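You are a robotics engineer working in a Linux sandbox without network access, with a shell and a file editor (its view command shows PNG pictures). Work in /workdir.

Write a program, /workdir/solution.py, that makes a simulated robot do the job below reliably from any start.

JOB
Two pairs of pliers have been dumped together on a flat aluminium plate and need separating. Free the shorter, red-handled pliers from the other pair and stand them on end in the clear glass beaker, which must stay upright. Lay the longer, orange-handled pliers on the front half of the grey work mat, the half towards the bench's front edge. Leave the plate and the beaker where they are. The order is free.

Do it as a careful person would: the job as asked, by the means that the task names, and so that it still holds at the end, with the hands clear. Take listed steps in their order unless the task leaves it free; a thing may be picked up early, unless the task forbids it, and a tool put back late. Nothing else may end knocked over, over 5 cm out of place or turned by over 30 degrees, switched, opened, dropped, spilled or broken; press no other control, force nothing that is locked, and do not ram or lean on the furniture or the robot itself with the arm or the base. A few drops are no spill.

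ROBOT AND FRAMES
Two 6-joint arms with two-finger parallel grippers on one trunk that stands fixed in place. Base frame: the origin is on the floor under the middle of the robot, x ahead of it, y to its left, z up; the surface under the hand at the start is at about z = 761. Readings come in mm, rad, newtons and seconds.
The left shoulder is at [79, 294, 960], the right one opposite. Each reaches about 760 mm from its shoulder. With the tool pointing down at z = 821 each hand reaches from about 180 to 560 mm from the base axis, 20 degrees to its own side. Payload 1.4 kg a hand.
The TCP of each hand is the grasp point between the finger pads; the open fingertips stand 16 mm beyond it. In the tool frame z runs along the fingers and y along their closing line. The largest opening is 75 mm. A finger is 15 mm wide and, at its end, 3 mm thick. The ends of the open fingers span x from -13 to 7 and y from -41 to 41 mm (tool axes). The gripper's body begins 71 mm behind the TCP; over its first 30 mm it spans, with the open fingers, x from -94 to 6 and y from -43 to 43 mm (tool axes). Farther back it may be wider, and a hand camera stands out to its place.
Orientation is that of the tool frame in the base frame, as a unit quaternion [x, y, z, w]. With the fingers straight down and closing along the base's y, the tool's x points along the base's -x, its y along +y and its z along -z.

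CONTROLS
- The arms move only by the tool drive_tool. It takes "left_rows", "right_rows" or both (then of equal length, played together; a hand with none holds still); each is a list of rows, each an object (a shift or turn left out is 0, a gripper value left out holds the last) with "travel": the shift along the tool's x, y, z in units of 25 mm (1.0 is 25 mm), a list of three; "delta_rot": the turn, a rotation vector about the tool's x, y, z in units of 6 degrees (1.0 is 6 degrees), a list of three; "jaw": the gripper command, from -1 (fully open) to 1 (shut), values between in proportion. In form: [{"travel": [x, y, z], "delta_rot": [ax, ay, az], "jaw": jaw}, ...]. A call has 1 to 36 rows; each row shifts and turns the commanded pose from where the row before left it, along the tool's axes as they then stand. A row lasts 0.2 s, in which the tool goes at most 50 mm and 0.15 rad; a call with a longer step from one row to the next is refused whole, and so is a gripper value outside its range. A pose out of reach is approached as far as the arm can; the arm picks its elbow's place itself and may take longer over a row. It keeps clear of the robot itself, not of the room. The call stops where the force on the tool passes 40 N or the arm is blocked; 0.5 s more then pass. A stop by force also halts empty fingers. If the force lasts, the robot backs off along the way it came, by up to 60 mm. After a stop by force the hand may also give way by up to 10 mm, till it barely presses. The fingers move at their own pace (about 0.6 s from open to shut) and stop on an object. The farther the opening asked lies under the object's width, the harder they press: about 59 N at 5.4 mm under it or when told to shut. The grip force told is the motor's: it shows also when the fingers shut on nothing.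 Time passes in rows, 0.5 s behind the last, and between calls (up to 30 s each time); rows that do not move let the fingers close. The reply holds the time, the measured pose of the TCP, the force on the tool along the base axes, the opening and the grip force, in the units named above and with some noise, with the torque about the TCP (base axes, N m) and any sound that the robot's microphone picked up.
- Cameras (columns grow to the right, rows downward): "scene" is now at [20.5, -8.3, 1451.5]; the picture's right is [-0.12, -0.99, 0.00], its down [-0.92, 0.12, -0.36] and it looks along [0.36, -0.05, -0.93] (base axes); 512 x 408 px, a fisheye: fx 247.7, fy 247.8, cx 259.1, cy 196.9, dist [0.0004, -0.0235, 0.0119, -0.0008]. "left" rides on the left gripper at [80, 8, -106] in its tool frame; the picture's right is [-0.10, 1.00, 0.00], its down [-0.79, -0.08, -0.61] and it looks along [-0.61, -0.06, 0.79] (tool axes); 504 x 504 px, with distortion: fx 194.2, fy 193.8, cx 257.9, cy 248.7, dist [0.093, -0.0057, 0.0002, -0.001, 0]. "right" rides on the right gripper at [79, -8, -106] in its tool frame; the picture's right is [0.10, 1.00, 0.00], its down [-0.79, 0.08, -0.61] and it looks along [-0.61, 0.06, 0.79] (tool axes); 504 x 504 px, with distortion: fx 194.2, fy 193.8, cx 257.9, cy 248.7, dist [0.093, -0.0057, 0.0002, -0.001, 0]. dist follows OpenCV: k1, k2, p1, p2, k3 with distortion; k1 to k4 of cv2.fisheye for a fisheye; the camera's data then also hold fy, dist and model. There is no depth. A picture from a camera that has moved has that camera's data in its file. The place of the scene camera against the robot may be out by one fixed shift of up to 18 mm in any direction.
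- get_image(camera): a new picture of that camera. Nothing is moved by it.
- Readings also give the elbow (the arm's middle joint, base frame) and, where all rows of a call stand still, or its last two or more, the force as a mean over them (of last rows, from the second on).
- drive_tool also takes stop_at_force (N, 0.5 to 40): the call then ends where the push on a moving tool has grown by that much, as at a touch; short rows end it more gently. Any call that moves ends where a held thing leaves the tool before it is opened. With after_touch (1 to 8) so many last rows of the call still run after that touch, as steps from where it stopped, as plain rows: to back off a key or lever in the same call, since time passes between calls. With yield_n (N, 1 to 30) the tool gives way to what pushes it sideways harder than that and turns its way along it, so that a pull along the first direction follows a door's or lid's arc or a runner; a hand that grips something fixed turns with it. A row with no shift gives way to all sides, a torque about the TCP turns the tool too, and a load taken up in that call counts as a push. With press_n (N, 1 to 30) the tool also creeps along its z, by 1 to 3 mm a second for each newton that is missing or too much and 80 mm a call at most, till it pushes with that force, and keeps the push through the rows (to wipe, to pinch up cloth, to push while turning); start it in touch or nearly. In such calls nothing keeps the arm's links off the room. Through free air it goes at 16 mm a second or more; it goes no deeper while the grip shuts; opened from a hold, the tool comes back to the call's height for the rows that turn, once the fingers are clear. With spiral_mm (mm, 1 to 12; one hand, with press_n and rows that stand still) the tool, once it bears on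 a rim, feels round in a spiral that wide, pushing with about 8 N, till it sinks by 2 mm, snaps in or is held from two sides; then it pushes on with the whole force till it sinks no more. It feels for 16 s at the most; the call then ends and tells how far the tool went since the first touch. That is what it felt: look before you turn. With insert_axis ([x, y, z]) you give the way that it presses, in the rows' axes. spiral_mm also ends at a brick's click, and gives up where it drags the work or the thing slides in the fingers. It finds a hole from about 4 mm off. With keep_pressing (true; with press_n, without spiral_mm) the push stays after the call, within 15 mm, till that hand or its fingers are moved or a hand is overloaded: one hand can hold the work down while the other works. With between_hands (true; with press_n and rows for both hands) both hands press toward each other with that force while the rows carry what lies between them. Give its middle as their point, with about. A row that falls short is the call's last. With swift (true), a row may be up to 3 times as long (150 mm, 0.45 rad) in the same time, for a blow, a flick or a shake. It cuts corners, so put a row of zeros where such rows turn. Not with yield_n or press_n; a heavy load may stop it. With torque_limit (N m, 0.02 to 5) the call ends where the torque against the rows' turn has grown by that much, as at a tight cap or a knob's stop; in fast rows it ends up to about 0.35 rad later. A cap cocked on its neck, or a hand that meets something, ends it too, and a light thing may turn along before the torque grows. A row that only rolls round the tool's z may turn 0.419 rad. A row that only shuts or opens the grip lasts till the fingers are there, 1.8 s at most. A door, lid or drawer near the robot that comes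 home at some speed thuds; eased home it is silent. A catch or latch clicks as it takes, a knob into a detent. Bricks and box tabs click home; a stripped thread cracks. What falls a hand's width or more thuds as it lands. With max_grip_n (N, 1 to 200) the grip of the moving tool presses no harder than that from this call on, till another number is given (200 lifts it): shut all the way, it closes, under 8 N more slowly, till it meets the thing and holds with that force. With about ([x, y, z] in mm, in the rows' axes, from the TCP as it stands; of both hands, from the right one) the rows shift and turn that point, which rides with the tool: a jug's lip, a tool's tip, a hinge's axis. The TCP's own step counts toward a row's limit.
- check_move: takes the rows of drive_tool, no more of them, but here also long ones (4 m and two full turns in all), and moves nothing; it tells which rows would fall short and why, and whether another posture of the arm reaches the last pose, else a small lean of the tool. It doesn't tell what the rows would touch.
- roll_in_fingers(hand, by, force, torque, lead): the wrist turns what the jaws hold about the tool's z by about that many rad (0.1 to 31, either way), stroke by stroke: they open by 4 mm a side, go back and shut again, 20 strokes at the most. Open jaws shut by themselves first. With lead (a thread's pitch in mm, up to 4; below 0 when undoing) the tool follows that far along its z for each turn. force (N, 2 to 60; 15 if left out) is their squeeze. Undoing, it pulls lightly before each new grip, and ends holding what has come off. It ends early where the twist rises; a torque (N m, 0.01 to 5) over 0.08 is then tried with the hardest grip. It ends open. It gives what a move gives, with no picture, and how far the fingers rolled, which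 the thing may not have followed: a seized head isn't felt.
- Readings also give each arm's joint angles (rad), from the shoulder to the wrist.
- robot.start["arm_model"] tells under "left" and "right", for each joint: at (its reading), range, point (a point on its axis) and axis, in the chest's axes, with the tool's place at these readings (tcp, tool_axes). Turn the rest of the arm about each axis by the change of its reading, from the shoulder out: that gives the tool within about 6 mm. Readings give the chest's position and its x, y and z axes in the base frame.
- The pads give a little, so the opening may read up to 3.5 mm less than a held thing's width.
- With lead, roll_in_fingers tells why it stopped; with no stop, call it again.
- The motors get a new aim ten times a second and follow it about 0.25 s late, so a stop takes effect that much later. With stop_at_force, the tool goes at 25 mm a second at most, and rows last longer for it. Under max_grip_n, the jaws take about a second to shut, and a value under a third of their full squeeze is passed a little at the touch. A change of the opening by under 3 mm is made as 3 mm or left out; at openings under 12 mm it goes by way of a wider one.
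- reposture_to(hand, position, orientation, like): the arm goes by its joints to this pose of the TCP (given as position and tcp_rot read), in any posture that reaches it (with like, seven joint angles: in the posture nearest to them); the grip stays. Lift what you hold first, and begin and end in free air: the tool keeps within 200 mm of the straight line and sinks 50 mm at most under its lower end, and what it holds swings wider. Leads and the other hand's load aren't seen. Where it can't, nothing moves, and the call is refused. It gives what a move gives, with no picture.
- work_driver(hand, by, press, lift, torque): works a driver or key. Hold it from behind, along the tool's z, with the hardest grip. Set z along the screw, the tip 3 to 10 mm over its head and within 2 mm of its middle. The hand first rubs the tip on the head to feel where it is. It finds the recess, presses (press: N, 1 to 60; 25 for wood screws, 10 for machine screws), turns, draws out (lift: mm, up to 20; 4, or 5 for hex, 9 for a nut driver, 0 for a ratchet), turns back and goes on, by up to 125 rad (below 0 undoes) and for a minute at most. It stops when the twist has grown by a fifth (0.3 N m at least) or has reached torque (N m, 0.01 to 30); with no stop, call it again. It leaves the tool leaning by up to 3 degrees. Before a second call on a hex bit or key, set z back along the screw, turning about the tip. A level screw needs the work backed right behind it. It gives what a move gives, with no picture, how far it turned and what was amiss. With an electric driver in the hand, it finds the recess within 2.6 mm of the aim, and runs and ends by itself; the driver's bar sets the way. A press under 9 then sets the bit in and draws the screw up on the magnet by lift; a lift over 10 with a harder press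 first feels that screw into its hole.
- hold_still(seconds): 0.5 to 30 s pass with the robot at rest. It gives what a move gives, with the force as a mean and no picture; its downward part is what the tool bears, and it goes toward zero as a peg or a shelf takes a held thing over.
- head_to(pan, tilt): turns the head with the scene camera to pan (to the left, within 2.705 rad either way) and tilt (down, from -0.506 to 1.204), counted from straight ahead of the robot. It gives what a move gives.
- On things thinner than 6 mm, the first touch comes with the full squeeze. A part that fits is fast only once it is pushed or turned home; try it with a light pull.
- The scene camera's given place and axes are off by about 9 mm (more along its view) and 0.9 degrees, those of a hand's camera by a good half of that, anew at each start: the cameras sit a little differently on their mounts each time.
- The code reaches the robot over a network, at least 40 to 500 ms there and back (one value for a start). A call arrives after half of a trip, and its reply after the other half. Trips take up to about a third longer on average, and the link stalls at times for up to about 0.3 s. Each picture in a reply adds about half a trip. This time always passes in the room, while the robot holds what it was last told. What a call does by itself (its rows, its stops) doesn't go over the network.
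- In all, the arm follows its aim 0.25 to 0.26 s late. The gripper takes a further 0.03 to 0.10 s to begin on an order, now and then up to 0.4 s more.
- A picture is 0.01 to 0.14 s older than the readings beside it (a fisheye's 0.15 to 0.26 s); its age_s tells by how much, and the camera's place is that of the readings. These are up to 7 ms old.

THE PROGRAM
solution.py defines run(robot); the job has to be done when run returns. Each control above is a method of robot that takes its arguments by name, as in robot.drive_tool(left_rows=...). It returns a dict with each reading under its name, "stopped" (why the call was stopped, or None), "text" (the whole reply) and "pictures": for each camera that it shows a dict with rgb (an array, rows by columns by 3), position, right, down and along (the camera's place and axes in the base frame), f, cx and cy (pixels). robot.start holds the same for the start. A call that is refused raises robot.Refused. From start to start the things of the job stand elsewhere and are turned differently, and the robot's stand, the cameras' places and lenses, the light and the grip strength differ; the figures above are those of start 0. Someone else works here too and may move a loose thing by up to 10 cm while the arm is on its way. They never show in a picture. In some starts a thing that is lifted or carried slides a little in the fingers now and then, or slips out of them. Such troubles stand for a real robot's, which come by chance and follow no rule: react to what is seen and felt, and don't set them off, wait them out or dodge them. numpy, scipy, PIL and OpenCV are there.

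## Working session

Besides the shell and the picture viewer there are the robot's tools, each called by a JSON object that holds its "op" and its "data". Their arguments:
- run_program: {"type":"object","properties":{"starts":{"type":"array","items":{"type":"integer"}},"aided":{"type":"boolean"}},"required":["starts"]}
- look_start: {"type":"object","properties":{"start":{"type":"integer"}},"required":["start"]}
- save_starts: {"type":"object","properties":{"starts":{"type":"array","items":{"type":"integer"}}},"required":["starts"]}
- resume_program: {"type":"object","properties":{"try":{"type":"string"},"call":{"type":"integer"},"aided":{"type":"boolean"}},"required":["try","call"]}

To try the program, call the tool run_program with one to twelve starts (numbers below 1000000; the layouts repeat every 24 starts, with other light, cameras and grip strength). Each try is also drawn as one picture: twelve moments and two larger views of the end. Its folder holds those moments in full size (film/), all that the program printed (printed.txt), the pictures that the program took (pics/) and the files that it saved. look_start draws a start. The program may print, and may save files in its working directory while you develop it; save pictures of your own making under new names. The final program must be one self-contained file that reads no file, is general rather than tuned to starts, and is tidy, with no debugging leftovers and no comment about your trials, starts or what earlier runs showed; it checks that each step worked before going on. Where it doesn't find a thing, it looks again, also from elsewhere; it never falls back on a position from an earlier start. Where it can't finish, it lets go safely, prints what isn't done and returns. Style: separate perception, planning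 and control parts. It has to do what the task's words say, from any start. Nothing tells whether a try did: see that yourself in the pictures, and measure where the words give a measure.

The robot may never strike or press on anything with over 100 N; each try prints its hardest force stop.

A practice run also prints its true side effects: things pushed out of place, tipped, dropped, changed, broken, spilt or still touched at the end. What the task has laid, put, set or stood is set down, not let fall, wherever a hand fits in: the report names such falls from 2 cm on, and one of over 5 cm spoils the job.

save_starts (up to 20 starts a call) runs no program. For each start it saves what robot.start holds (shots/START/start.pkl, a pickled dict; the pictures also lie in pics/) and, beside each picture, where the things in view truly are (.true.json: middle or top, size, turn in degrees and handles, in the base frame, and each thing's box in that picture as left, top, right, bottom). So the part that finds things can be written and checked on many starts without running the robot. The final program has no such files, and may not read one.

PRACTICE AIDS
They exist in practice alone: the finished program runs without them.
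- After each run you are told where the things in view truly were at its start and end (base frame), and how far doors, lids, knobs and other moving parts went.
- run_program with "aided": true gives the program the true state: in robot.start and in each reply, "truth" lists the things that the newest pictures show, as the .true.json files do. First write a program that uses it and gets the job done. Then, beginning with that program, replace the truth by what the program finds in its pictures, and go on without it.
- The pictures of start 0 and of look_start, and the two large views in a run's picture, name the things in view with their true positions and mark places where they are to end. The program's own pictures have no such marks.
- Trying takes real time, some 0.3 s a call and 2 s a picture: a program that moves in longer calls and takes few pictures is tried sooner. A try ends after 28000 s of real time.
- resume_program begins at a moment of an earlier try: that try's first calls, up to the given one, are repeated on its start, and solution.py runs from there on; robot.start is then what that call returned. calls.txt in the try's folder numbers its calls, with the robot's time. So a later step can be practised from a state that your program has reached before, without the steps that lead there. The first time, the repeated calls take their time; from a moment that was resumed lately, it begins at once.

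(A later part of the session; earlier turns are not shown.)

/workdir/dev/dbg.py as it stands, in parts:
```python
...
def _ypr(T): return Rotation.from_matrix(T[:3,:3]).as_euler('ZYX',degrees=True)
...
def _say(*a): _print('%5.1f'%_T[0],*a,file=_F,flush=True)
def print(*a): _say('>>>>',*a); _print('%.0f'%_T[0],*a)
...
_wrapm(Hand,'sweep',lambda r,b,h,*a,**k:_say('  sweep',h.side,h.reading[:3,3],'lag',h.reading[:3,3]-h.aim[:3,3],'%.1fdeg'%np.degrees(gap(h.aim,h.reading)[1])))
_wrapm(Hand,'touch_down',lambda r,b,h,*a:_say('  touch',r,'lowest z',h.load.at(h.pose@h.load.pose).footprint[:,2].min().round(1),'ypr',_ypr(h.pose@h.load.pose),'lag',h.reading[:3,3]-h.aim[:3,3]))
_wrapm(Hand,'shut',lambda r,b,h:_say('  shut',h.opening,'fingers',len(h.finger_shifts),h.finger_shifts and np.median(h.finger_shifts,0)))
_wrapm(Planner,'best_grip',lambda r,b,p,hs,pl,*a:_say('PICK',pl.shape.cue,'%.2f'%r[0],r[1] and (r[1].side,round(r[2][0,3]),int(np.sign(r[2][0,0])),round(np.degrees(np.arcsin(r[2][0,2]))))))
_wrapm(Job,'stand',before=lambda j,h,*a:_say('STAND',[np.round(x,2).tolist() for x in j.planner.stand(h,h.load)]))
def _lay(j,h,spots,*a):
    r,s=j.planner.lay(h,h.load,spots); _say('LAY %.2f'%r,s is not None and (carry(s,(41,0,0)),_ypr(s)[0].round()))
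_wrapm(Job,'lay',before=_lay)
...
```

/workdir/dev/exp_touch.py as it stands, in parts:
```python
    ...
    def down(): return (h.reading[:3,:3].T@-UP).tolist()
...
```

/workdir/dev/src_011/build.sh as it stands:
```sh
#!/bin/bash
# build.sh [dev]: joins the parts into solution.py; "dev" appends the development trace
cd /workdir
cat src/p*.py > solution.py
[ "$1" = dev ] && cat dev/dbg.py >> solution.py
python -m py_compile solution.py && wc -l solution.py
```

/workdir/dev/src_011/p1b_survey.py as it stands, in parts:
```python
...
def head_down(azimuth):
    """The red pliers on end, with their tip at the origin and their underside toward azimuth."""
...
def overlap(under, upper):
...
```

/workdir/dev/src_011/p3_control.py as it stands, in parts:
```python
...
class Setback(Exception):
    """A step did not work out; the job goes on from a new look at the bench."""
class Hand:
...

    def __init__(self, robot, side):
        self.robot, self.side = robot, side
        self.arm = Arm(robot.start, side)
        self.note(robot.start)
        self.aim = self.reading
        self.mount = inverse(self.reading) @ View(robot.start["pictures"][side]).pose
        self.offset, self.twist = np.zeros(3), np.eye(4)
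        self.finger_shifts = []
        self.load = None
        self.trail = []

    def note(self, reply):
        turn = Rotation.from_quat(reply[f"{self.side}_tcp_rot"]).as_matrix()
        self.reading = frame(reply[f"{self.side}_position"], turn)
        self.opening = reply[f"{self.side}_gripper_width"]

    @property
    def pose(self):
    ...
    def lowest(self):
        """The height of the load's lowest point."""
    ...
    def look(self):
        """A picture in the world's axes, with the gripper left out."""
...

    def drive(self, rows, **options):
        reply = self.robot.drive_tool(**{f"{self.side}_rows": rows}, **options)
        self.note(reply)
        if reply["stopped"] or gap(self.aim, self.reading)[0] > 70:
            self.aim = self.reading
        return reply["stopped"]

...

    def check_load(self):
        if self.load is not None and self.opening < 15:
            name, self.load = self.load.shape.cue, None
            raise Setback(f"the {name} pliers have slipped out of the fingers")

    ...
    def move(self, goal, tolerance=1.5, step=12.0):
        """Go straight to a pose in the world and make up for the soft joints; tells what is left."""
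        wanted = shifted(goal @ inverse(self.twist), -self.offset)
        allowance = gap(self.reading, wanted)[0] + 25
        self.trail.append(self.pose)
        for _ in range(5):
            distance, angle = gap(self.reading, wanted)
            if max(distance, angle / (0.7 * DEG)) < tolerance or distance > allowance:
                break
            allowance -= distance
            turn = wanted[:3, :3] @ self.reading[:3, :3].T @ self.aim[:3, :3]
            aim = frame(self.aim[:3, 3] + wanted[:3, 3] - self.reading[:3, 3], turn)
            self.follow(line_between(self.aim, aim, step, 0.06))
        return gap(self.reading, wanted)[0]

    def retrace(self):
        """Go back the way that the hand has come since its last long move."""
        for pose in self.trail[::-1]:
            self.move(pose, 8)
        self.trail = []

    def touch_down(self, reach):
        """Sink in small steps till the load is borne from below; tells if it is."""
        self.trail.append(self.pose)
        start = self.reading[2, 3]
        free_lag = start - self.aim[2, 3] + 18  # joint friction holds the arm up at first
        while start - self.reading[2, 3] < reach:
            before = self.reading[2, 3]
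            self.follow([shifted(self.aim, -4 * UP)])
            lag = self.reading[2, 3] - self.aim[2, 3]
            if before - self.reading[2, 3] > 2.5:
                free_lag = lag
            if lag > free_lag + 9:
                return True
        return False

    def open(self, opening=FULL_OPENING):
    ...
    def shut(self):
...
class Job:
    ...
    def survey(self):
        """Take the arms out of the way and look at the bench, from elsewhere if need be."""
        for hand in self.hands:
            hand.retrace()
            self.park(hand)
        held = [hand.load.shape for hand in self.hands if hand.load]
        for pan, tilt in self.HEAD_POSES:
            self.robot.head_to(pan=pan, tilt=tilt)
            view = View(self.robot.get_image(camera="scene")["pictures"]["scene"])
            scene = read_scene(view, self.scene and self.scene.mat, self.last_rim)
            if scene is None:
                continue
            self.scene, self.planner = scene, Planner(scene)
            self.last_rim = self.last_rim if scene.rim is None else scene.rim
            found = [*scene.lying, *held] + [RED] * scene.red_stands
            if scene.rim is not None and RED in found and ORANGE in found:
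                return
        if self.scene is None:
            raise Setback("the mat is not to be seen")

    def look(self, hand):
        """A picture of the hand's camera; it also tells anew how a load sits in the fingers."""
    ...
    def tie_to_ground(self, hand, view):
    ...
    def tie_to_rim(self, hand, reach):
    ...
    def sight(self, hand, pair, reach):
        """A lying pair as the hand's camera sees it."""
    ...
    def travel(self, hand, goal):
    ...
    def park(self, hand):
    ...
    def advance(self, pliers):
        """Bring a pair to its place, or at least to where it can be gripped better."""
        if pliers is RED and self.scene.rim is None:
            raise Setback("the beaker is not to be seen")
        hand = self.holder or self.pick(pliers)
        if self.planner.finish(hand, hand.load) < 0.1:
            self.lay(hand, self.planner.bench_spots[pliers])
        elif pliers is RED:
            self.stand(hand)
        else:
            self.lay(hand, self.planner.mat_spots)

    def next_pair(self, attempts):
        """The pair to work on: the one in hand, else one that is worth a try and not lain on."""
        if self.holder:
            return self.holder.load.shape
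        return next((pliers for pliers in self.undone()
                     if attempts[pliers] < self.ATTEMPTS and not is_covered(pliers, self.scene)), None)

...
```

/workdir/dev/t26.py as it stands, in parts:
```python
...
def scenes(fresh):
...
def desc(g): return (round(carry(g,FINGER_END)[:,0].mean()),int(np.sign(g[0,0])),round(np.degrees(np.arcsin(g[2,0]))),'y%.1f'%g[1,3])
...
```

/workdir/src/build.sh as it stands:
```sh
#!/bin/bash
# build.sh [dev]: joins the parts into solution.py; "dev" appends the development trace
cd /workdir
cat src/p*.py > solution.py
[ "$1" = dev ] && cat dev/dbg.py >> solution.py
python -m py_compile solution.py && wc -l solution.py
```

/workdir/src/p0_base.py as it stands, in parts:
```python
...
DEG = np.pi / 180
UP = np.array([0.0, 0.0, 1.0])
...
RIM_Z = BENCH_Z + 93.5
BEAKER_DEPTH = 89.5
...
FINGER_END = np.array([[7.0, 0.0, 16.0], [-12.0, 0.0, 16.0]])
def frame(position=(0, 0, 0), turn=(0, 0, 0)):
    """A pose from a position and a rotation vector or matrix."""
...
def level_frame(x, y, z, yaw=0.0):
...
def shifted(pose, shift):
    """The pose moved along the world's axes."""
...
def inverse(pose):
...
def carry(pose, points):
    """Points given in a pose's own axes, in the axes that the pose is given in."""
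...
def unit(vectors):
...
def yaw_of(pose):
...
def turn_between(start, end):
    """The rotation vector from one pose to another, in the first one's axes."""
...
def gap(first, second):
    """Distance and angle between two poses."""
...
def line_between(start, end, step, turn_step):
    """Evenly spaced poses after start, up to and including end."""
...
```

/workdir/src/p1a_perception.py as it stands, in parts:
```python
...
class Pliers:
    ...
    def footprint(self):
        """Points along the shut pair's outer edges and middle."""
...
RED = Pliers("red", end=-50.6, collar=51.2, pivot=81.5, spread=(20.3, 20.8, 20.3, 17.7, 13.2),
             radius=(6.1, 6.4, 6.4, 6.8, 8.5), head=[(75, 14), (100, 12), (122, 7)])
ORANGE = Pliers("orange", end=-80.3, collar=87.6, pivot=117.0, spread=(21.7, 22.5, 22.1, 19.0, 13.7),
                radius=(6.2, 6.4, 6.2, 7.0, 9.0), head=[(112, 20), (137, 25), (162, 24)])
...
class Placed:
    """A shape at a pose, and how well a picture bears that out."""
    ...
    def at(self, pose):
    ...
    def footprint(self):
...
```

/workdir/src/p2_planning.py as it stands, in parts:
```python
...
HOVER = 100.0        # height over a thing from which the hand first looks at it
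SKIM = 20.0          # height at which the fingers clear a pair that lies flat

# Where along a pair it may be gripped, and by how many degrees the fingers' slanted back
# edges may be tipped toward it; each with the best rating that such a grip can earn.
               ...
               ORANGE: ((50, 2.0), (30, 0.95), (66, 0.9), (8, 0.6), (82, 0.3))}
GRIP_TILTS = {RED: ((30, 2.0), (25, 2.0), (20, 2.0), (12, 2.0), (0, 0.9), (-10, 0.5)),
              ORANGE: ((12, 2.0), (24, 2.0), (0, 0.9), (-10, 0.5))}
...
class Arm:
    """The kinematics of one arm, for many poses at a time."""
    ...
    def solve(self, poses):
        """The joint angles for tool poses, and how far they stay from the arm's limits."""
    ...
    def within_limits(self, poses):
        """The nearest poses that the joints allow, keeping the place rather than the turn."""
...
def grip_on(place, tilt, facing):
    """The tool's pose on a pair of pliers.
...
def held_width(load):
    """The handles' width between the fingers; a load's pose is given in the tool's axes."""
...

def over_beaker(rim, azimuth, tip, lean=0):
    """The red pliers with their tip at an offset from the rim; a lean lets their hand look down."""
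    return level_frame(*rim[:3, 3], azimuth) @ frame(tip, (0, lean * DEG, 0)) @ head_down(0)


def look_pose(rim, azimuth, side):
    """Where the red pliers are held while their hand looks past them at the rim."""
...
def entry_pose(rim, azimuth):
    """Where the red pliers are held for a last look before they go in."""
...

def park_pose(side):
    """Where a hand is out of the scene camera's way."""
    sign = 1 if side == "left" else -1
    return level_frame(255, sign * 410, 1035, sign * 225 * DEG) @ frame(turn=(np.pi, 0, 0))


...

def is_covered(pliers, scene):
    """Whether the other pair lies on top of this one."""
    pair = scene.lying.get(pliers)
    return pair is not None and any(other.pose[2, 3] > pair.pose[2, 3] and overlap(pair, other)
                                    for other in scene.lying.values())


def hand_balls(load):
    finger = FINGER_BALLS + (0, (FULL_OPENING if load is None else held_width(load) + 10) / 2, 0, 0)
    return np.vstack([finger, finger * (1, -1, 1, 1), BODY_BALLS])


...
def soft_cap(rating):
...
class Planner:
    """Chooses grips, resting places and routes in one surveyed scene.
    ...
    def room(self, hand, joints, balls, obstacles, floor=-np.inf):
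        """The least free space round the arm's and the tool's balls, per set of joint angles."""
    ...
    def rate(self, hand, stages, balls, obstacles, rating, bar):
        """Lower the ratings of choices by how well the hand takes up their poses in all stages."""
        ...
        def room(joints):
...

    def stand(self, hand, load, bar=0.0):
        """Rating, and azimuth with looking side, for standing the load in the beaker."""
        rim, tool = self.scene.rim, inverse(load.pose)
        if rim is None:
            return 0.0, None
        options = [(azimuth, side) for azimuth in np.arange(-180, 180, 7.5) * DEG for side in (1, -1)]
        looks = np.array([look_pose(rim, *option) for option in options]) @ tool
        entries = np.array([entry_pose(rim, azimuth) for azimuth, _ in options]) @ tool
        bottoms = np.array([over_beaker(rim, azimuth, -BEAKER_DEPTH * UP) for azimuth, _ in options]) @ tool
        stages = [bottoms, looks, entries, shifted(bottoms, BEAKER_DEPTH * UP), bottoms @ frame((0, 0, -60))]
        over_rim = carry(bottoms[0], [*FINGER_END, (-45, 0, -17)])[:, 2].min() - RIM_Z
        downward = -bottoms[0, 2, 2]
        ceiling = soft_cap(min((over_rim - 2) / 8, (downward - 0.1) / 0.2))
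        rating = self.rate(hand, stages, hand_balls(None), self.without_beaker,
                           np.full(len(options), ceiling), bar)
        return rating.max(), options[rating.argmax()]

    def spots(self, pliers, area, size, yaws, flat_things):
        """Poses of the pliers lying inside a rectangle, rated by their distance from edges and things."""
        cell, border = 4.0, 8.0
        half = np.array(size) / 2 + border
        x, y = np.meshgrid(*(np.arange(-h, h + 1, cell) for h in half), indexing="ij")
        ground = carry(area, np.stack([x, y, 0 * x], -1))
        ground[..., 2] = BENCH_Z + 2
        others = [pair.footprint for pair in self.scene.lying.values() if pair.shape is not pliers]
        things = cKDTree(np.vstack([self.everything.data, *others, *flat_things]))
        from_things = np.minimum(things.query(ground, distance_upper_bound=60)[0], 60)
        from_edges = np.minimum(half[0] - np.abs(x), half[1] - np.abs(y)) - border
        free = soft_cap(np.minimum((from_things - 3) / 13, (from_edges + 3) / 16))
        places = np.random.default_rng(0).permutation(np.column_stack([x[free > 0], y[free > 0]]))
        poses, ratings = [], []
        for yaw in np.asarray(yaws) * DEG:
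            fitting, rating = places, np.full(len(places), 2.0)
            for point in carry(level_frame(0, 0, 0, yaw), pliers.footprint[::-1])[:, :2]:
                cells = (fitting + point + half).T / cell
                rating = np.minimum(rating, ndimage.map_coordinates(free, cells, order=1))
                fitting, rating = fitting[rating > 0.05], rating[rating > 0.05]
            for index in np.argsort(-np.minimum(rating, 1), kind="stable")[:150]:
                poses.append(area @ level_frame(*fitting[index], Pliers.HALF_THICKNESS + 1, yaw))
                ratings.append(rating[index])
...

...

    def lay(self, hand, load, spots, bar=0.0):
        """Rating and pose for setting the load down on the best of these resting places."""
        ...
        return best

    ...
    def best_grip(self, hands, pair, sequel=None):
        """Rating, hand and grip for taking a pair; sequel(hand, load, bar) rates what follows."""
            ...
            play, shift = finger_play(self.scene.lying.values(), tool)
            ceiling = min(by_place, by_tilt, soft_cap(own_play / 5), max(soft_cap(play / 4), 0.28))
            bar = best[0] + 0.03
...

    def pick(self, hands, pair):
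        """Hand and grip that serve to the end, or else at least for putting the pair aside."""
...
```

View /workdir/dev/a.png

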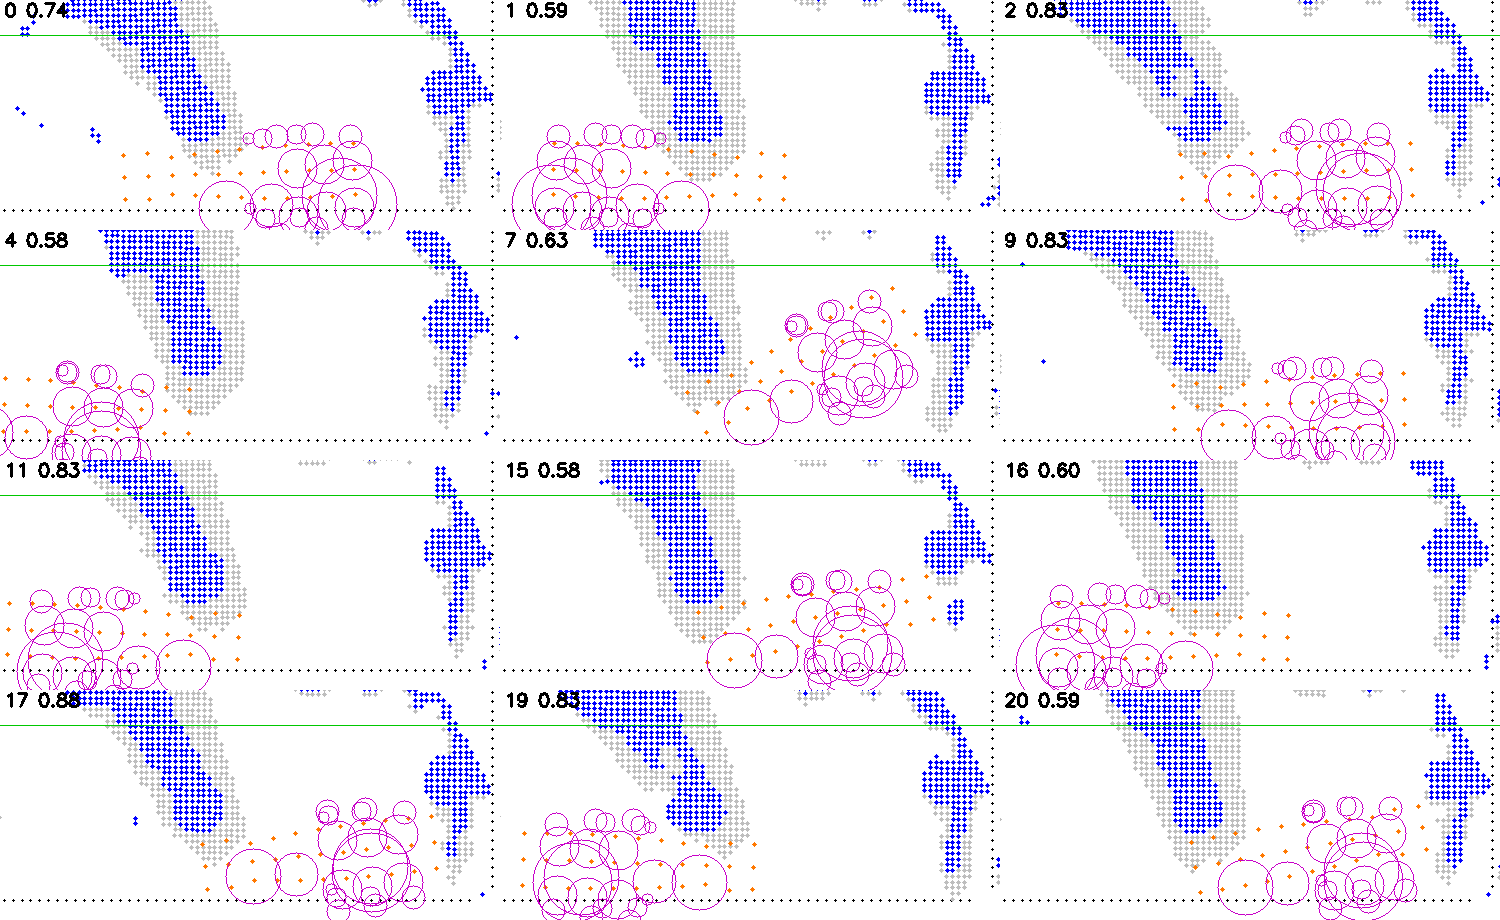

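```bash
cd /workdir && sed -i 's|max(soft_cap(play / 4), 0.28)|max(soft_cap(play / 3), 0.28)|' src/p2_planning.py && cd dev && cat > t30.py <<'E'
from t26 import *
np.set_printoptions(precision=2)
for n,sc,hands in scenes(0):
    if n not in(4,15,17): continue
    P=Planner(sc); h=hands[0]; pair=sc.lying[RED]
    for place,tilt in [(12,30),(12,25),(12,20),(12,16),(12,12),(4,20)]:
        g=grip_on(place,tilt*DEG,1); T=pair.pose@g
        m=h.arm.solve(shifted(np.array([T,shifted(T,100*UP)]),-h.offset))[1]
        r,(az,side)=P.stand(h,Placed(RED,inverse(g)),-5); rim=sc.rim; b=over_beaker(rim,az,-BEAKER_DEPTH*UP)@g
        st=np.array([b,look_pose(rim,az,side)@g,entry_pose(rim,az)@g,shifted(b,89*UP),b@frame((0,0,-60))]); q,mm=h.arm.solve(shifted(st,-h.offset))
        print(n,place,tilt,'pick %.2f'%m.min(),'stand %.2f'%r,round(az/DEG),side,mm,np.minimum(q-h.arm.low,h.arm.high-q).argmin(1),P.room(h,q,hand_balls(None),P.without_beaker).round())
E
python t30.py
```

```text
4 12 30 pick 0.19 stand -0.62 -128 1 [-0.12 -0.12 -0.12 -0.12 -0.12] [2 3 3 3 3] [29. 40. 40. 33. 25.]
4 12 25 pick 0.17 stand -0.62 -128 1 [-0.12 -0.12 -0.12 -0.12 -0.12] [2 3 3 3 3] [29. 40. 40. 29. 24.]
4 12 20 pick 0.15 stand 0.17 -60 1 [0.5  0.13 0.03 0.43 0.66] [3 2 2 2 3] [40. 40. 40. 40. 40.]
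4 12 16 pick 0.13 stand 0.84 -60 1 [0.52 0.24 0.17 0.48 0.69] [3 3 2 3 3] [40. 40. 40. 40. 40.]
4 12 12 pick 0.10 stand 0.54 -82 -1 [0.48 0.39 0.16 0.44 0.63] [3 3 2 4 3] [40. 40. 40. 40. 40.]
4 4 20 pick 0.17 stand -0.18 -60 1 [ 0.49  0.07 -0.04  0.42  0.65] [3 2 2 2 3] [40. 40. 40. 40. 40.]
15 12 30 pick 0.20 stand -0.62 -135 1 [-0.12 -0.12 -0.12 -0.12 -0.12] [2 3 3 3 3] [40. 40. 40. 40. 40.]
15 12 25 pick 0.18 stand -0.62 -135 1 [-0.12 -0.12 -0.12 -0.12 -0.12] [2 3 3 3 3] [40. 40. 40. 40. 40.]
15 12 20 pick 0.16 stand 0.26 -60 1 [0.5  0.2  0.05 0.44 0.66] [3 3 2 2 3] [40. 40. 40. 40. 40.]
15 12 16 pick 0.13 stand 0.88 -68 1 [0.53 0.23 0.18 0.48 0.69] [3 3 2 3 3] [40. 40. 40. 40. 40.]
15 12 12 pick 0.11 stand 0.54 -90 -1 [0.48 0.39 0.16 0.44 0.62] [4 3 2 4 3] [40. 40. 40. 40. 40.]
15 4 20 pick 0.18 stand -0.04 -60 1 [ 0.5   0.16 -0.01  0.43  0.66] [3 3 2 2 3] [40. 40. 40. 40. 40.]
17 12 30 pick 0.55 stand -0.62 -128 1 [-0.12 -0.12 -0.12 -0.12 -0.12] [2 3 3 2 3] [40. 40. 40. 40. 34.]
17 12 25 pick 0.51 stand 0.21 -60 1 [0.52 0.17 0.04 0.45 0.67] [3 3 2 2 3] [40. 40. 40. 40. 40.]
17 12 20 pick 0.47 stand 1.00 -60 1 [0.57 0.29 0.2  0.51 0.71] [3 3 2 3 3] [40. 40. 40. 40. 38.]
17 12 16 pick 0.44 stand 0.88 -90 -1 [0.52 0.39 0.18 0.47 0.65] [4 3 2 4 4] [40. 40. 40. 40. 40.]
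17 12 12 pick 0.40 stand 0.54 -98 -1 [0.49 0.42 0.2  0.45 0.61] [4 4 2 4 4] [40. 40. 40. 40. 40.]
17 4 20 pick 0.50 stand 0.87 -60 1 [0.56 0.26 0.17 0.5  0.71] [3 3 2 3 3] [40. 40. 40. 40. 40.]
```

```bash
cd /workdir && python - <<'E'
p='src/p2_planning.py'; s=open(p).read()
s=s.replace("GRIP_TILTS = {RED: ((30, 2.0), (25, 2.0), (20, 2.0), (12, 2.0), (0, 0.9), (-10, 0.5)),","GRIP_TILTS = {RED: ((25, 2.0), (30, 2.0), (20, 0.95), (12, 0.9), (0, 0.9), (-10, 0.5)),")
a=s.index('def over_beaker'); b=s.index('def park_pose')
s=s[:a]+'''def upright_dip(load):
    """How far the fingers point down while the red pliers in them hang head down."""
    return np.arcsin(load.pose[2, 0])


def at_beaker(mouth, load, shift, dip=None):
    """The tool's pose with the red pliers' tip at a shift from the beaker's mouth.

    The mouth's x points away from the hand. A dip turns the hand's camera toward the rim.
    """
    lean = 0 if dip is None else dip - upright_dip(load)
    swing = frame(RED.tip * UP, (0, lean, 0)) @ frame(-RED.tip * UP)
    return mouth @ frame(shift) @ swing @ head_down(0) @ inverse(load.pose)


def far_look(mouth, load, side):
    """Where the hand first looks past the red pliers at the rim."""
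    return at_beaker(mouth, load, (-65, 70 * side, 35), 50 * DEG)


def near_look(mouth, load):
    """Where it looks again before they go in."""
    return at_beaker(mouth, load, (-40, 0, 22), 30 * DEG)


'''+s[b:]
a=s.index('    def stand(self'); b=s.index('    def spots(')
s=s[:a]+'''    def stand(self, hand, load, bar=0.0):
        """Rating, the beaker's mouth as turned for the hand, and the side to look from."""
        if self.scene.rim is None:
            return 0.0, None, None
        azimuths = np.arange(-180, 180, 7.5) * DEG
        mouths = np.array([level_frame(*self.scene.rim[:3, 3], azimuth) for azimuth in azimuths])
        bottoms = at_beaker(mouths, load, -BEAKER_DEPTH * UP)
        over_rim = carry(bottoms[0], [*FINGER_END, (-45, 0, -17)])[:, 2].min() - RIM_Z
        ceiling = soft_cap(min((over_rim - 2) / 8, (upright_dip(load) - 0.1) / 0.2))
        stages = [bottoms, near_look(mouths, load), at_beaker(mouths, load, 20 * UP),
                  bottoms @ frame((0, 0, -60))]
        ratings = {side: self.rate(hand, [far_look(mouths, load, side), *stages], hand_balls(None),
                                   self.without_beaker, np.full(len(mouths), ceiling), bar)
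                   for side in (1, -1)}
        side = max(ratings, key=lambda key: ratings[key].max())
        return ratings[side].max(), mouths[ratings[side].argmax()], side

'''+s[b:]
open(p,'w').write(s)

p='src/p3_control.py'; s=open(p).read()
s=s.replace('''    def __init__(self, robot, side):
        self.robot, self.side = robot, side
        self.arm = Arm(robot.start, side)
        self.note(robot.start)
        self.aim = self.reading
''','''    # How far the aim may lie beyond a goal; this bounds the push on whatever is in the way.
    LEAD = (np.array([-14, -14, -13]), np.array([14, 14, 35]))
    LEAD_ANGLE = 4 * DEG

    def __init__(self, robot, side):
        self.robot, self.side = robot, side
        self.arm = Arm(robot.start, side)
        self.note(robot.start)
        self.aim, self.aim_in_doubt = self.reading, False
''')
s=s.replace('''        self.opening = reply[f"{self.side}_gripper_width"]
''','''        self.opening = reply[f"{self.side}_gripper_width"]
        self.joints = reply[f"{self.side}_joint angles"]
''')
a=s.index('    def drive(self'); b=s.index('    def check_load')
s=s[:a]+'''    def drive(self, rows):
        reply = self.robot.drive_tool(**{f"{self.side}_rows": rows})
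        self.note(reply)
        fell_short = "out of reach" in reply["text"]
        if reply["stopped"] or fell_short:
            self.aim = self.reading
            self.aim_in_doubt |= fell_short
        self.check_load()
        if reply["stopped"] or fell_short:
            raise Setback(f"the {self.side} arm was stopped: {reply['stopped'] or 'out of reach'}")

    def follow(self, aims):
        """Take the tool through poses as the arm reads them, one a row."""
        aims = self.arm.within_limits(aims)
        for first in range(0, len(aims), 36):
            rows = []
            for aim in aims[first:first + 36]:
                rows.append({"travel": (carry(inverse(self.aim), aim[:3, 3]) / 25).tolist(),
                             "delta_rot": (turn_between(self.aim, aim) / (6 * DEG)).tolist()})
                self.aim = aim
            self.drive(rows)

    def renew_aim(self):
        """Tell the arm its aim outright after it has fallen short; this needs free air."""
        if self.aim_in_doubt:
            self.aim_in_doubt = False
            self.note(self.robot.reposture_to(
                hand=self.side, position=self.aim[:3, 3].tolist(), like=list(self.joints),
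                orientation=Rotation.from_matrix(self.aim[:3, :3]).as_quat().tolist()))

'''+s[b:]
a=s.index('        allowance = gap(self.reading, wanted)[0] + 25'); b=s.index('    def retrace')
s=s[:a]+'''        self.trail.append(self.pose)
        for _ in range(5):
            distance, angle = gap(self.reading, wanted)
            if max(distance, angle / (0.7 * DEG)) < tolerance:
                break
            lead = np.clip(self.aim[:3, 3] - self.reading[:3, 3], *self.LEAD)
            turn = turn_between(self.reading, self.aim)
            turn = unit(turn) * min(np.linalg.norm(turn), self.LEAD_ANGLE)
            self.follow(line_between(self.aim, shifted(wanted @ frame(turn=turn), lead), step, 0.06))
        return gap(self.reading, wanted)[0]

'''+s[b:]
s=s.replace('''        """Sink in small steps till the load is borne from below; tells if it is."""''','''        """Sink in small steps till the load or the fingers are borne from below; tells if they are."""''')
s=s.replace('''            if lag > free_lag + 9:
                return True
''','''            if lag > free_lag + 9:
                self.follow([shifted(self.aim, 6 * UP)])
                return True
''')
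s=s.replace('''            hand.retrace()
            self.park(hand)
''','''            hand.retrace()
            self.park(hand)
            hand.renew_aim()
''')
a=s.index('    def pick(self'); b=s.index('    def lay(self')
s=s[:a]+'''    def enclose(self, hand, pair, grip):
        """Shut the fingers on a lying pair's handles; returns the pair in the tool's axes."""
        name = pair.shape.cue
        if hand is None:
            raise Setback(f"no hand has a useful grip on the {name} pliers")
        on_ground = not lies_on_other(pair, self.scene)
        hand.open()
        self.travel(hand, shifted(pair.pose @ grip, HOVER * UP))
        pair = self.sight(hand, pair, 40)
        for other in self.hands:
            if not other.finger_shifts:
                other.offset = hand.offset
        for height, tolerance in ((42, 2.5), (19, 1.5), (4, 1.5)):
            hand.move(shifted(pair.pose @ grip, height * UP), tolerance)
            pair = self.sight(hand, pair, 15)
        if hand.move(shifted(pair.pose @ grip, 3 * on_ground * UP)) > 5:
            raise Setback(f"the fingers do not get round the {name} handles")
        if on_ground:
            hand.touch_down(7)
        load = Placed(pair.shape, inverse(hand.pose) @ pair.pose)
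        hand.shut()
        if abs(hand.opening - held_width(load)) > 8:
            hand.open()
            raise Setback(f"the fingers did not shut on the {name} handles")
        return load.at(shifted(load.pose, (0, -load.pose[1, 3], 0)))

    def close_up(self, pair):
        """Squeeze a pair that lies open, so that the fingers fit round more of it."""
        _, hand, grip = self.planner.best_grip(self.hands, pair)
        self.enclose(hand, pair, grip)
        hand.open()

    def pick(self, pair):
        """Take up a lying pair with a grip that suits what follows."""
        hand, grip = self.planner.pick(self.hands, pair)
        load = self.enclose(hand, pair, grip)
        hand.load, hand.trail = load, []
        hand.follow(line_between(hand.aim, shifted(hand.aim, 42 * UP), 6, 1))
        hand.follow(line_between(hand.aim, shifted(hand.aim, (HOVER - 20) * UP), 15, 1))
        self.tie_to_ground(hand, self.look(hand))

    def stand(self, hand):
        """Stand the red pliers head down in the beaker."""
        _, mouth, side = self.planner.stand(hand, hand.load)

        def bring_tip_to(height, tolerance):
            hand.move(at_beaker(mouth, hand.load, height * UP), tolerance)

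        self.travel(hand, far_look(mouth, hand.load, side))
        if not self.tie_to_rim(hand, 40):
            raise Setback("the beaker is not where it was")
        hand.move(shifted(near_look(mouth, hand.load), 18 * UP), 8)
        hand.move(near_look(mouth, hand.load), 4)
        if not self.tie_to_rim(hand, 18):
            raise Setback("the beaker's rim is not before the pliers")
        bring_tip_to(20, 3)
        bring_tip_to(-18, 3)
        self.tie_to_rim(hand, 9)
        bring_tip_to(-45, 2.5)
        self.look(hand)
        bring_tip_to(-72, 2.5)
        if not hand.touch_down(32):
            raise Setback("the pliers do not reach the beaker's bottom")
        self.look(hand)
        if hand.lowest > RIM_Z - BEAKER_DEPTH + 20:
            raise Setback("the pliers are held up above the beaker's bottom")
        hand.open()
        self.scene.red_stands = True
        self.planner = Planner(self.scene)
        hand.trail = []
        hand.move(hand.pose @ frame((0, 0, -65)), 12)
        hand.move(shifted(hand.pose, 50 * UP), 12)
        hand.trail = []

'''+s[b:]
s=s.replace('''        hand = self.holder or self.pick(pliers)
        if self.planner.finish''','''        if self.holder is None:
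            pair = self.scene.lying.get(pliers)
            if pair is None:
                raise Setback(f"the {pliers.cue} pliers are not to be seen")
            if pair.splay > WIDE_SPLAY:
                return self.close_up(pair)
            self.pick(pair)
        hand = self.holder
        if self.planner.finish''')
s=s.replace("not is_covered(pliers, self.scene)","not is_covered(pliers, self.scene)")
open(p,'w').write(s)

p='src/p2_planning.py'; s=open(p).read()
a=s.index('def is_covered'); b=s.index('def hand_balls')
s=s[:a]+'''def lies_on(upper, under):
    return upper.pose[2, 3] > under.pose[2, 3] + 4 and overlap(under, upper)


def lies_on_other(pair, scene):
    return any(lies_on(pair, other) for other in scene.lying.values())


def is_covered(pliers, scene):
    return pliers in scene.lying and any(lies_on(other, scene.lying[pliers]) for other in scene.lying.values())


'''+s[b:]
s=s.replace('''SKIM = 20.0          # height at which the fingers clear a pair that lies flat
''','''SKIM = 20.0          # height at which the fingers clear a pair that lies flat
WIDE_SPLAY = 4 * DEG  # handles that are splayed further are shut before they are gripped
''')
open(p,'w').write(s)

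p='dev/dbg.py'; s=open(p).read()
s=s.replace("""(r[1].side,round(r[2][0,3]),int(np.sign(r[2][0,0])),round(np.degrees(np.arcsin(r[2][0,2]))))""","""(r[1].side,round(carry(r[2],FINGER_END)[:,0].mean()),int(np.sign(r[2][0,0])),round(np.degrees(np.arcsin(r[2][2,0]))),round(r[2][1,3],1))""")
s=s.replace("""_say('STAND',[np.round(x,2).tolist() for x in j.planner.stand(h,h.load)])""","""(lambda r:_say('STAND %.2f'%r[0],round(yaw_of(r[1])/DEG),r[2],'dip %.0f'%(upright_dip(h.load)/DEG)))(j.planner.stand(h,h.load))""")
s=s.replace("""_ypr(s)[0].round()))""","""_ypr(s).round()))""")
s=s.replace("""_say('  touch',r,'lowest z',h.load.at(h.pose@h.load.pose).footprint[:,2].min().round(1),'ypr',_ypr(h.pose@h.load.pose),'lag'""","""_say('  touch',r,*(('lowest z',h.lowest.round(1),'ypr',_ypr(h.pose@h.load.pose)) if h.load else ('tips z',carry(h.pose,FINGER_END)[:,2].min().round(1))),'lag'""")
open(p,'w').write(s)
E
cd dev; python - <<'E'
from t26 import *
for n,sc,hands in scenes(0):
    P=Planner(sc); t=time.process_time()
    b,h,g=P.best_grip(hands,sc.lying[RED],P.finish); r=P.stand(h,Placed(RED,inverse(g@frame((0,-g[1,3]*0,0)))))
    print(n,'%.2f'%b,h.side,desc(g),'%.2f'%r[0],round(yaw_of(r[1])/DEG),r[2],'dip',round(upright_dip(Placed(RED,inverse(g)))/DEG),'sagged',[round(P.stand(h,Placed(RED,frame(turn=(0,a*DEG,0))@inverse(g)))[0],2) for a in(-20,-10,10)],lies_on_other(sc.lying[RED],sc),lies_on_other(sc.lying[ORANGE],sc),is_covered(ORANGE,sc),is_covered(RED,sc))
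T=sc.lying[RED].pose@g; A=np.array([T@frame(turn=(0,0,a*DEG)) for a in(0,5,10,20,-10,-20)]); B=h.arm.within_limits(A); print([np.round([gap(a,b)[0],gap(a,b)[1]/DEG],2) for a,b in zip(A,B)])
E
```

```text
0 1.02 left (12, 1, 25, 'y-4.5') 1.02 -75 1 dip 25 sagged [np.float64(0.84), np.float64(1.0), np.float64(0.81)] True False True False
1 1.01 left (12, 1, 25, 'y-4.5') 1.02 -82 1 dip 25 sagged [np.float64(0.84), np.float64(1.0), np.float64(0.81)] True False True False
2 1.02 left (12, 1, 25, 'y-4.5') 1.02 -52 1 dip 25 sagged [np.float64(0.53), np.float64(1.0), np.float64(0.81)] True False True False
4 0.56 left (12, 1, 25, 'y-4.5') 0.61 -38 1 dip 25 sagged [np.float64(-0.06), np.float64(0.52), np.float64(0.56)] True False True False
7 0.90 left (4, 1, 30, 'y-5.0') 1.07 -82 1 dip 30 sagged [np.float64(1.07), np.float64(1.07), np.float64(1.02)] True False True False
9 1.01 left (12, 1, 25, 'y-5.0') 1.02 -98 1 dip 25 sagged [np.float64(0.84), np.float64(1.0), np.float64(0.81)] True False True False
11 1.02 left (12, 1, 25, 'y-4.5') 1.02 -68 1 dip 25 sagged [np.float64(0.84), np.float64(1.0), np.float64(0.81)] True False True False
15 0.61 left (12, 1, 25, 'y-4.5') 0.66 -45 1 dip 25 sagged [np.float64(-0.03), np.float64(0.54), np.float64(0.61)] True False True False
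16 1.01 left (12, 1, 25, 'y-4.5') 1.02 -52 1 dip 25 sagged [np.float64(0.84), np.float64(1.0), np.float64(0.81)] True False True False
17 1.02 left (12, 1, 25, 'y-5.0') 1.02 -45 1 dip 25 sagged [np.float64(-0.07), np.float64(1.0), np.float64(0.81)] True False True False
19 1.02 left (12, 1, 25, 'y-5.0') 1.02 -98 1 dip 25 sagged [np.float64(0.84), np.float64(1.0), np.float64(0.81)] True False True False
20 0.99 left (12, 1, 25, 'y-4.5') 1.02 -90 1 dip 25 sagged [np.float64(0.84), np.float64(1.0), np.float64(0.81)] True False True False
[array([0. , 1.3]), array([0., 0.]), array([0., 0.]), array([0., 0.]), array([ 0., 12.]), array([ 0. , 22.9])]
```

```bash
cd /workdir && sed -i 's/(-65, 70 \* side, 35), 50 \* DEG/(-80, 70 * side, 35), 45 * DEG/' src/p2_planning.py && cd dev && python - <<'E'
from t26 import *
for n,sc,hands in scenes(0):
    if n not in (4,15,17,2): continue
    P=Planner(sc); b,h,g=P.best_grip(hands,sc.lying[RED],P.finish); r=P.stand(h,Placed(RED,inverse(g)))
    print(n,'%.2f'%b,desc(g),'%.2f'%r[0],round(yaw_of(r[1])/DEG),r[2],'sagged',['%.2f'%P.stand(h,Placed(RED,frame(turn=(0,a*DEG,0))@inverse(g)))[0] for a in(-20,-10,10)])
E
cd /workdir && src/build.sh dev
```

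```text
2 1.02 (12, 1, 25, 'y-4.5') 1.02 -68 1 sagged ['0.53', '1.00', '0.81']
4 0.96 (12, 1, 30, 'y-4.5') 1.02 -52 1 sagged ['-0.13', '-0.10', '1.02']
15 1.00 (12, 1, 30, 'y-4.5') 1.03 -60 1 sagged ['-0.62', '-0.47', '1.02']
17 1.02 (12, 1, 25, 'y-5.0') 1.02 -68 1 sagged ['-0.17', '1.00', '0.81']
1575 solution.py
```

{"op": "run_program", "data": {"starts": [1,2,4,7]}}

```text
start 1: the program ran to its end; ended at 250 s after 160 calls; force stops 0; side effects: none; picture: runs/013_start1/film.png
truly, at the start (base frame, mm): pliers middle [420.0, 35.0, 789.0], turned -91.0 degrees; beaker top [321.0, -173.0, 765.0], turned 106.0 degrees; water pump pliers middle [420.0, 29.0, 777.0], turned -90.0 degrees; grey work mat top [630.0, 165.0, 762.0], turned -90.0 degrees; lab beaker middle [321.0, -175.0, 808.0], turned 106.0 degrees; aluminium cooling plate middle [420.0, 30.0, 765.0], turned -90.0 degrees; nail brush middle [560.0, -185.0, 778.0], turned -85.0 degrees; big fan flashlight button middle [590.0, 188.0, 910.0], slid to -0.0 (shut 0.0, open 1.0); solder spool middle [591.0, -296.0, 782.0], turned -60.0 degrees; cotton swab middle [595.0, -95.0, 764.0], turned -10.0 degrees; big fan flashlight middle [623.0, 178.0, 882.0], turned 73.0 degrees; cotton swab middle [642.0, -194.0, 763.0], turned 4.0 degrees; cotton swab middle [646.0, -172.0, 763.0], turned -3.0 degrees; led board middle [650.0, -85.0, 764.0], turned -90.0 degrees; big fan flashlight tail cap middle [624.0, 178.0, 772.0], turned 73.0 degrees; fine tweezers arm middle [684.0, -104.0, 765.0], turned to -0.0 degrees (shut 0.0, open 2.0)
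truly, at the end (base frame, mm): pliers middle [331.0, -162.0, 850.0], turned -87.0 degrees; beaker top [322.0, -176.0, 765.0], turned 106.0 degrees; water pump pliers middle [565.0, 237.0, 770.0], turned 91.0 degrees; grey work mat top [630.0, 165.0, 762.0], turned -90.0 degrees; lab beaker middle [323.0, -178.0, 808.0], turned 106.0 degrees; battery cell middle [582.0, 506.0, 799.0], turned -90.0 degrees; cell rack middle [565.0, 540.0, 776.0], turned -90.0 degrees; battery pack middle [620.0, 425.0, 816.0], turned 60.0 degrees; battery cell middle [582.0, 574.0, 799.0], turned -20.0 degrees; solder spool middle [591.0, -296.0, 782.0], turned -60.0 degrees; soldering iron cord middle [593.0, -500.0, 767.0]; big fan flashlight middle [623.0, 178.0, 882.0], turned 73.0 degrees
truly, parts that move: big fan flashlight button slides from 0 (shut) to 1 (open) mm: -0 at the start, -0 to -0 on the way, -0 at the end; fine tweezers arm turns from 0 (shut) to 2 (open) degrees: -0 at the start, -0 to -0 on the way, -0 at the end; big fan flashlight cooling fan turns from 0 (shut) to 360 (open) degrees: -0 at the start, -0 to -0 on the way, -0 at the end; black tweezers arm turns from 0 (shut) to 4 (open) degrees: -0 at the start, -0 to -0 on the way, -0 at the end
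100 Setback: the orange pliers are not where they were.
T 250

start 2: the program ran to its end; ended at 388 s after 225 calls; force stops 0; side effects: none; picture: runs/013_start2/film.png
truly, at the start (base frame, mm): pliers middle [320.0, 135.0, 789.0], turned -91.0 degrees; beaker top [383.0, -226.0, 765.0], turned 64.0 degrees; water pump pliers middle [320.0, 129.0, 777.0], turned -90.0 degrees; grey work mat top [530.0, 265.0, 762.0], turned -90.0 degrees; big fan flashlight middle [523.0, 278.0, 882.0], turned 73.0 degrees; aluminium cooling plate middle [320.0, 130.0, 765.0], turned -90.0 degrees; lab beaker middle [382.0, -228.0, 808.0], turned 64.0 degrees; nail brush middle [460.0, -85.0, 778.0], turned -85.0 degrees; solder spool middle [491.0, -196.0, 782.0], turned -60.0 degrees; cotton swab middle [495.0, 5.0, 764.0], turned -10.0 degrees; big fan flashlight tail cap middle [524.0, 278.0, 772.0], turned 73.0 degrees; cotton swab middle [542.0, -94.0, 763.0], turned 4.0 degrees; cotton swab middle [546.0, -72.0, 763.0], turned -3.0 degrees; led board middle [550.0, 15.0, 764.0], turned -90.0 degrees; fine tweezers arm middle [584.0, -4.0, 765.0], turned to -0.0 degrees (shut 0.0, open 2.0); led board middle [590.0, -170.0, 762.0], turned -10.0 degrees
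truly, at the end (base frame, mm): pliers middle [392.0, -216.0, 849.0], turned -105.0 degrees; beaker top [384.0, -227.0, 765.0], turned 64.0 degrees; water pump pliers middle [325.0, 128.0, 777.0], turned -92.0 degrees; grey work mat top [530.0, 265.0, 762.0], turned -90.0 degrees; big fan flashlight middle [523.0, 278.0, 882.0], turned 73.0 degrees; lab beaker middle [383.0, -229.0, 808.0], turned 64.0 degrees; alcohol bottle cap middle [475.0, -635.0, 894.0], turned -80.0 degrees; soldering iron cord middle [493.0, -400.0, 767.0]; battery pack middle [520.0, 525.0, 816.0], turned 60.0 degrees; battery cell middle [482.0, 606.0, 799.0], turned -90.0 degrees; alcohol bottle middle [475.0, -635.0, 830.0], turned -80.0 degrees; aluminium cooling plate middle [321.0, 128.0, 765.0], turned -90.0 degrees; cell rack middle [465.0, 640.0, 776.0], turned -90.0 degrees; big fan flashlight tail cap middle [524.0, 278.0, 772.0], turned 73.0 degrees; solder spool middle [491.0, -196.0, 782.0], turned -60.0 degrees; soldering iron middle [594.0, -280.0, 807.0], turned 0.0 degrees
truly, parts that move: fine tweezers arm turns from 0 (shut) to 2 (open) degrees: -0 at the start, -0 to -0 on the way, -0 at the end; solder station heat dial turns from -120 (shut) to 120 (open) degrees: -120 at the start, -120 to -120 on the way, -120 at the end; solder station power switch turns from -12 (shut) to 12 (open) degrees: -12 at the start, -12 to -12 on the way, -12 at the end; big fan flashlight button slides from 0 (shut) to 1 (open) mm: -0 at the start, -0 to -0 on the way, -0 at the end; big fan flashlight cooling fan turns from 0 (shut) to 360 (open) degrees: -0 at the start, -0 to -0 on the way, -0 at the end
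136 Setback: the fingers do not get round the orange handles.
181 Setback: the fingers do not get round the orange handles.
232 Setback: the fingers do not get round the orange handles.
280 Setback: the fingers do not get round the orange handles.
330 Setback: the fingers do not get round the orange handles.
374 Setback: the fingers do not get round the orange handles.
387 Not done: the orange pliers do not lie on the mat's front half.
T 387

start 4: the program ran to its end; ended at 254 s after 171 calls; force stops 0; side effects: none; picture: runs/013_start4/film.png
truly, at the start (base frame, mm): pliers middle [370.0, 35.0, 789.0], turned -91.0 degrees; beaker top [412.0, -258.0, 765.0], turned -101.0 degrees; water pump pliers middle [370.0, 29.0, 777.0], turned -90.0 degrees; grey work mat top [580.0, 165.0, 762.0], turned -90.0 degrees; lab beaker middle [412.0, -256.0, 808.0], turned -101.0 degrees; aluminium cooling plate middle [370.0, 30.0, 765.0], turned -90.0 degrees; nail brush middle [510.0, -185.0, 778.0], turned -85.0 degrees; cotton swab middle [545.0, -95.0, 764.0], turned -10.0 degrees; big fan flashlight button middle [540.0, 188.0, 910.0], slid to -0.0 (shut 0.0, open 1.0); big fan flashlight middle [573.0, 178.0, 882.0], turned 73.0 degrees; solder spool middle [541.0, -296.0, 782.0], turned -60.0 degrees; cotton swab middle [596.0, -172.0, 763.0], turned -3.0 degrees; cotton swab middle [592.0, -194.0, 763.0], turned 4.0 degrees; led board middle [600.0, -85.0, 764.0], turned -90.0 degrees; fine tweezers arm middle [634.0, -104.0, 765.0], turned to -0.0 degrees (shut 0.0, open 2.0); fine tweezers middle [643.0, -99.0, 763.0], turned 28.0 degrees
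truly, at the end (base frame, mm): pliers middle [351.0, 39.0, 789.0], turned -84.0 degrees; beaker top [412.0, -258.0, 765.0], turned -101.0 degrees; water pump pliers middle [369.0, 31.0, 777.0], turned -85.0 degrees; grey work mat top [580.0, 165.0, 762.0], turned -90.0 degrees; lab beaker middle [412.0, -256.0, 808.0], turned -101.0 degrees; battery cell middle [532.0, 506.0, 799.0], turned -90.0 degrees; battery pack middle [570.0, 425.0, 816.0], turned 60.0 degrees; cell rack middle [515.0, 540.0, 776.0], turned -90.0 degrees; battery cell middle [532.0, 574.0, 799.0], turned -20.0 degrees; solder spool middle [541.0, -296.0, 782.0], turned -60.0 degrees; big fan flashlight middle [573.0, 178.0, 882.0], turned 73.0 degrees; soldering iron cord middle [543.0, -500.0, 767.0]; nail brush middle [510.0, -185.0, 778.0], turned -85.0 degrees; soldering iron middle [644.0, -380.0, 807.0], turned 0.0 degrees; alcohol bottle cap middle [525.0, -735.0, 894.0], turned -80.0 degrees; charger lid middle [638.0, 580.0, 871.0], turned to -0.0 degrees (shut 0.0, open 105.0)
truly, parts that move: big fan flashlight button slides from 0 (shut) to 1 (open) mm: -0 at the start, -0 to -0 on the way, -0 at the end; fine tweezers arm turns from 0 (shut) to 2 (open) degrees: -0 at the start, -0 to -0 on the way, -0 at the end; charger go key slides from 0 (shut) to 2 (open) mm: -0 at the start, -0 to -0 on the way, -0 at the end; big fan flashlight cooling fan turns from 0 (shut) to 360 (open) degrees: -0 at the start, -0 to -0 on the way, -0 at the end; charger lid turns from 0 (shut) to 105 (open) degrees: -0 at the start, -0 to -0 on the way, -0 at the end
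36 Setback: the red pliers have slipped out of the fingers.
73 Setback: the fingers do not get round the red handles.
116 Setback: the fingers do not get round the red handles.
156 Setback: the fingers do not get round the red handles.
199 Setback: the fingers do not get round the red handles.
240 Setback: the fingers do not get round the red handles.
253 Not done: the red pliers do not stand in the beaker.
253 Not done: the orange pliers do not lie on the mat's front half.
T 253

start 7: the program ran to its end; ended at 264 s after 168 calls; force stops 0; side effects: none; picture: runs/013_start7/film.png
truly, at the start (base frame, mm): pliers middle [320.0, 35.0, 789.0], turned -91.0 degrees; beaker top [271.0, -194.0, 765.0], turned -42.0 degrees; water pump pliers middle [320.0, 29.0, 777.0], turned -90.0 degrees; grey work mat top [530.0, 165.0, 762.0], turned -90.0 degrees; lab beaker middle [270.0, -193.0, 808.0], turned -42.0 degrees; big fan flashlight button middle [490.0, 188.0, 910.0], slid to -0.0 (shut 0.0, open 1.0); aluminium cooling plate middle [320.0, 30.0, 765.0], turned -90.0 degrees; big fan flashlight middle [523.0, 178.0, 882.0], turned 73.0 degrees; nail brush middle [460.0, -185.0, 778.0], turned -85.0 degrees; cotton swab middle [495.0, -95.0, 764.0], turned -10.0 degrees; big fan flashlight tail cap middle [524.0, 178.0, 772.0], turned 73.0 degrees; solder spool middle [491.0, -296.0, 782.0], turned -60.0 degrees; cotton swab middle [546.0, -172.0, 763.0], turned -3.0 degrees; cotton swab middle [542.0, -194.0, 763.0], turned 4.0 degrees; led board middle [550.0, -85.0, 764.0], turned -90.0 degrees; fine tweezers arm middle [584.0, -104.0, 765.0], turned to -0.0 degrees (shut 0.0, open 2.0)
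truly, at the end (base frame, mm): pliers middle [284.0, -189.0, 849.0], turned -145.0 degrees; beaker top [271.0, -195.0, 765.0], turned -42.0 degrees; water pump pliers middle [508.0, 59.0, 770.0], turned 112.0 degrees; grey work mat top [530.0, 165.0, 762.0], turned -90.0 degrees; lab beaker middle [270.0, -194.0, 808.0], turned -42.0 degrees; battery cell middle [482.0, 506.0, 799.0], turned -90.0 degrees; battery pack middle [520.0, 425.0, 816.0], turned 60.0 degrees; cell rack middle [465.0, 540.0, 776.0], turned -90.0 degrees; solder spool middle [491.0, -296.0, 782.0], turned -60.0 degrees; battery cell middle [482.0, 574.0, 799.0], turned -20.0 degrees; big fan flashlight middle [523.0, 178.0, 882.0], turned 73.0 degrees; soldering iron cord middle [493.0, -500.0, 767.0]; soldering iron middle [594.0, -380.0, 807.0], turned 0.0 degrees; nail brush middle [460.0, -185.0, 778.0], turned -85.0 degrees; charger lid middle [588.0, 580.0, 871.0], turned to -0.0 degrees (shut 0.0, open 105.0); alcohol bottle cap middle [475.0, -735.0, 894.0], turned -80.0 degrees
truly, parts that move: big fan flashlight button slides from 0 (shut) to 1 (open) mm: -0 at the start, -0 to -0 on the way, -0 at the end; fine tweezers arm turns from 0 (shut) to 2 (open) degrees: -0 at the start, -0 to -0 on the way, -0 at the end; solder station heat dial turns from -120 (shut) to 120 (open) degrees: -120 at the start, -120 to -120 on the way, -120 at the end; charger lid turns from 0 (shut) to 105 (open) degrees: -0 at the start, -0 to -0 on the way, -0 at the end; big fan flashlight cooling fan turns from 0 (shut) to 360 (open) degrees: -0 at the start, -0 to -0 on the way, -0 at the end; solder station power switch turns from -12 (shut) to 12 (open) degrees: -12 at the start, -12 to -12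 on the way, -12 at the end
34 Setback: the red pliers have slipped out of the fingers.
71 Setback: the red pliers have slipped out of the fingers.
115 Setback: the beaker is not where it was.
T 264
```

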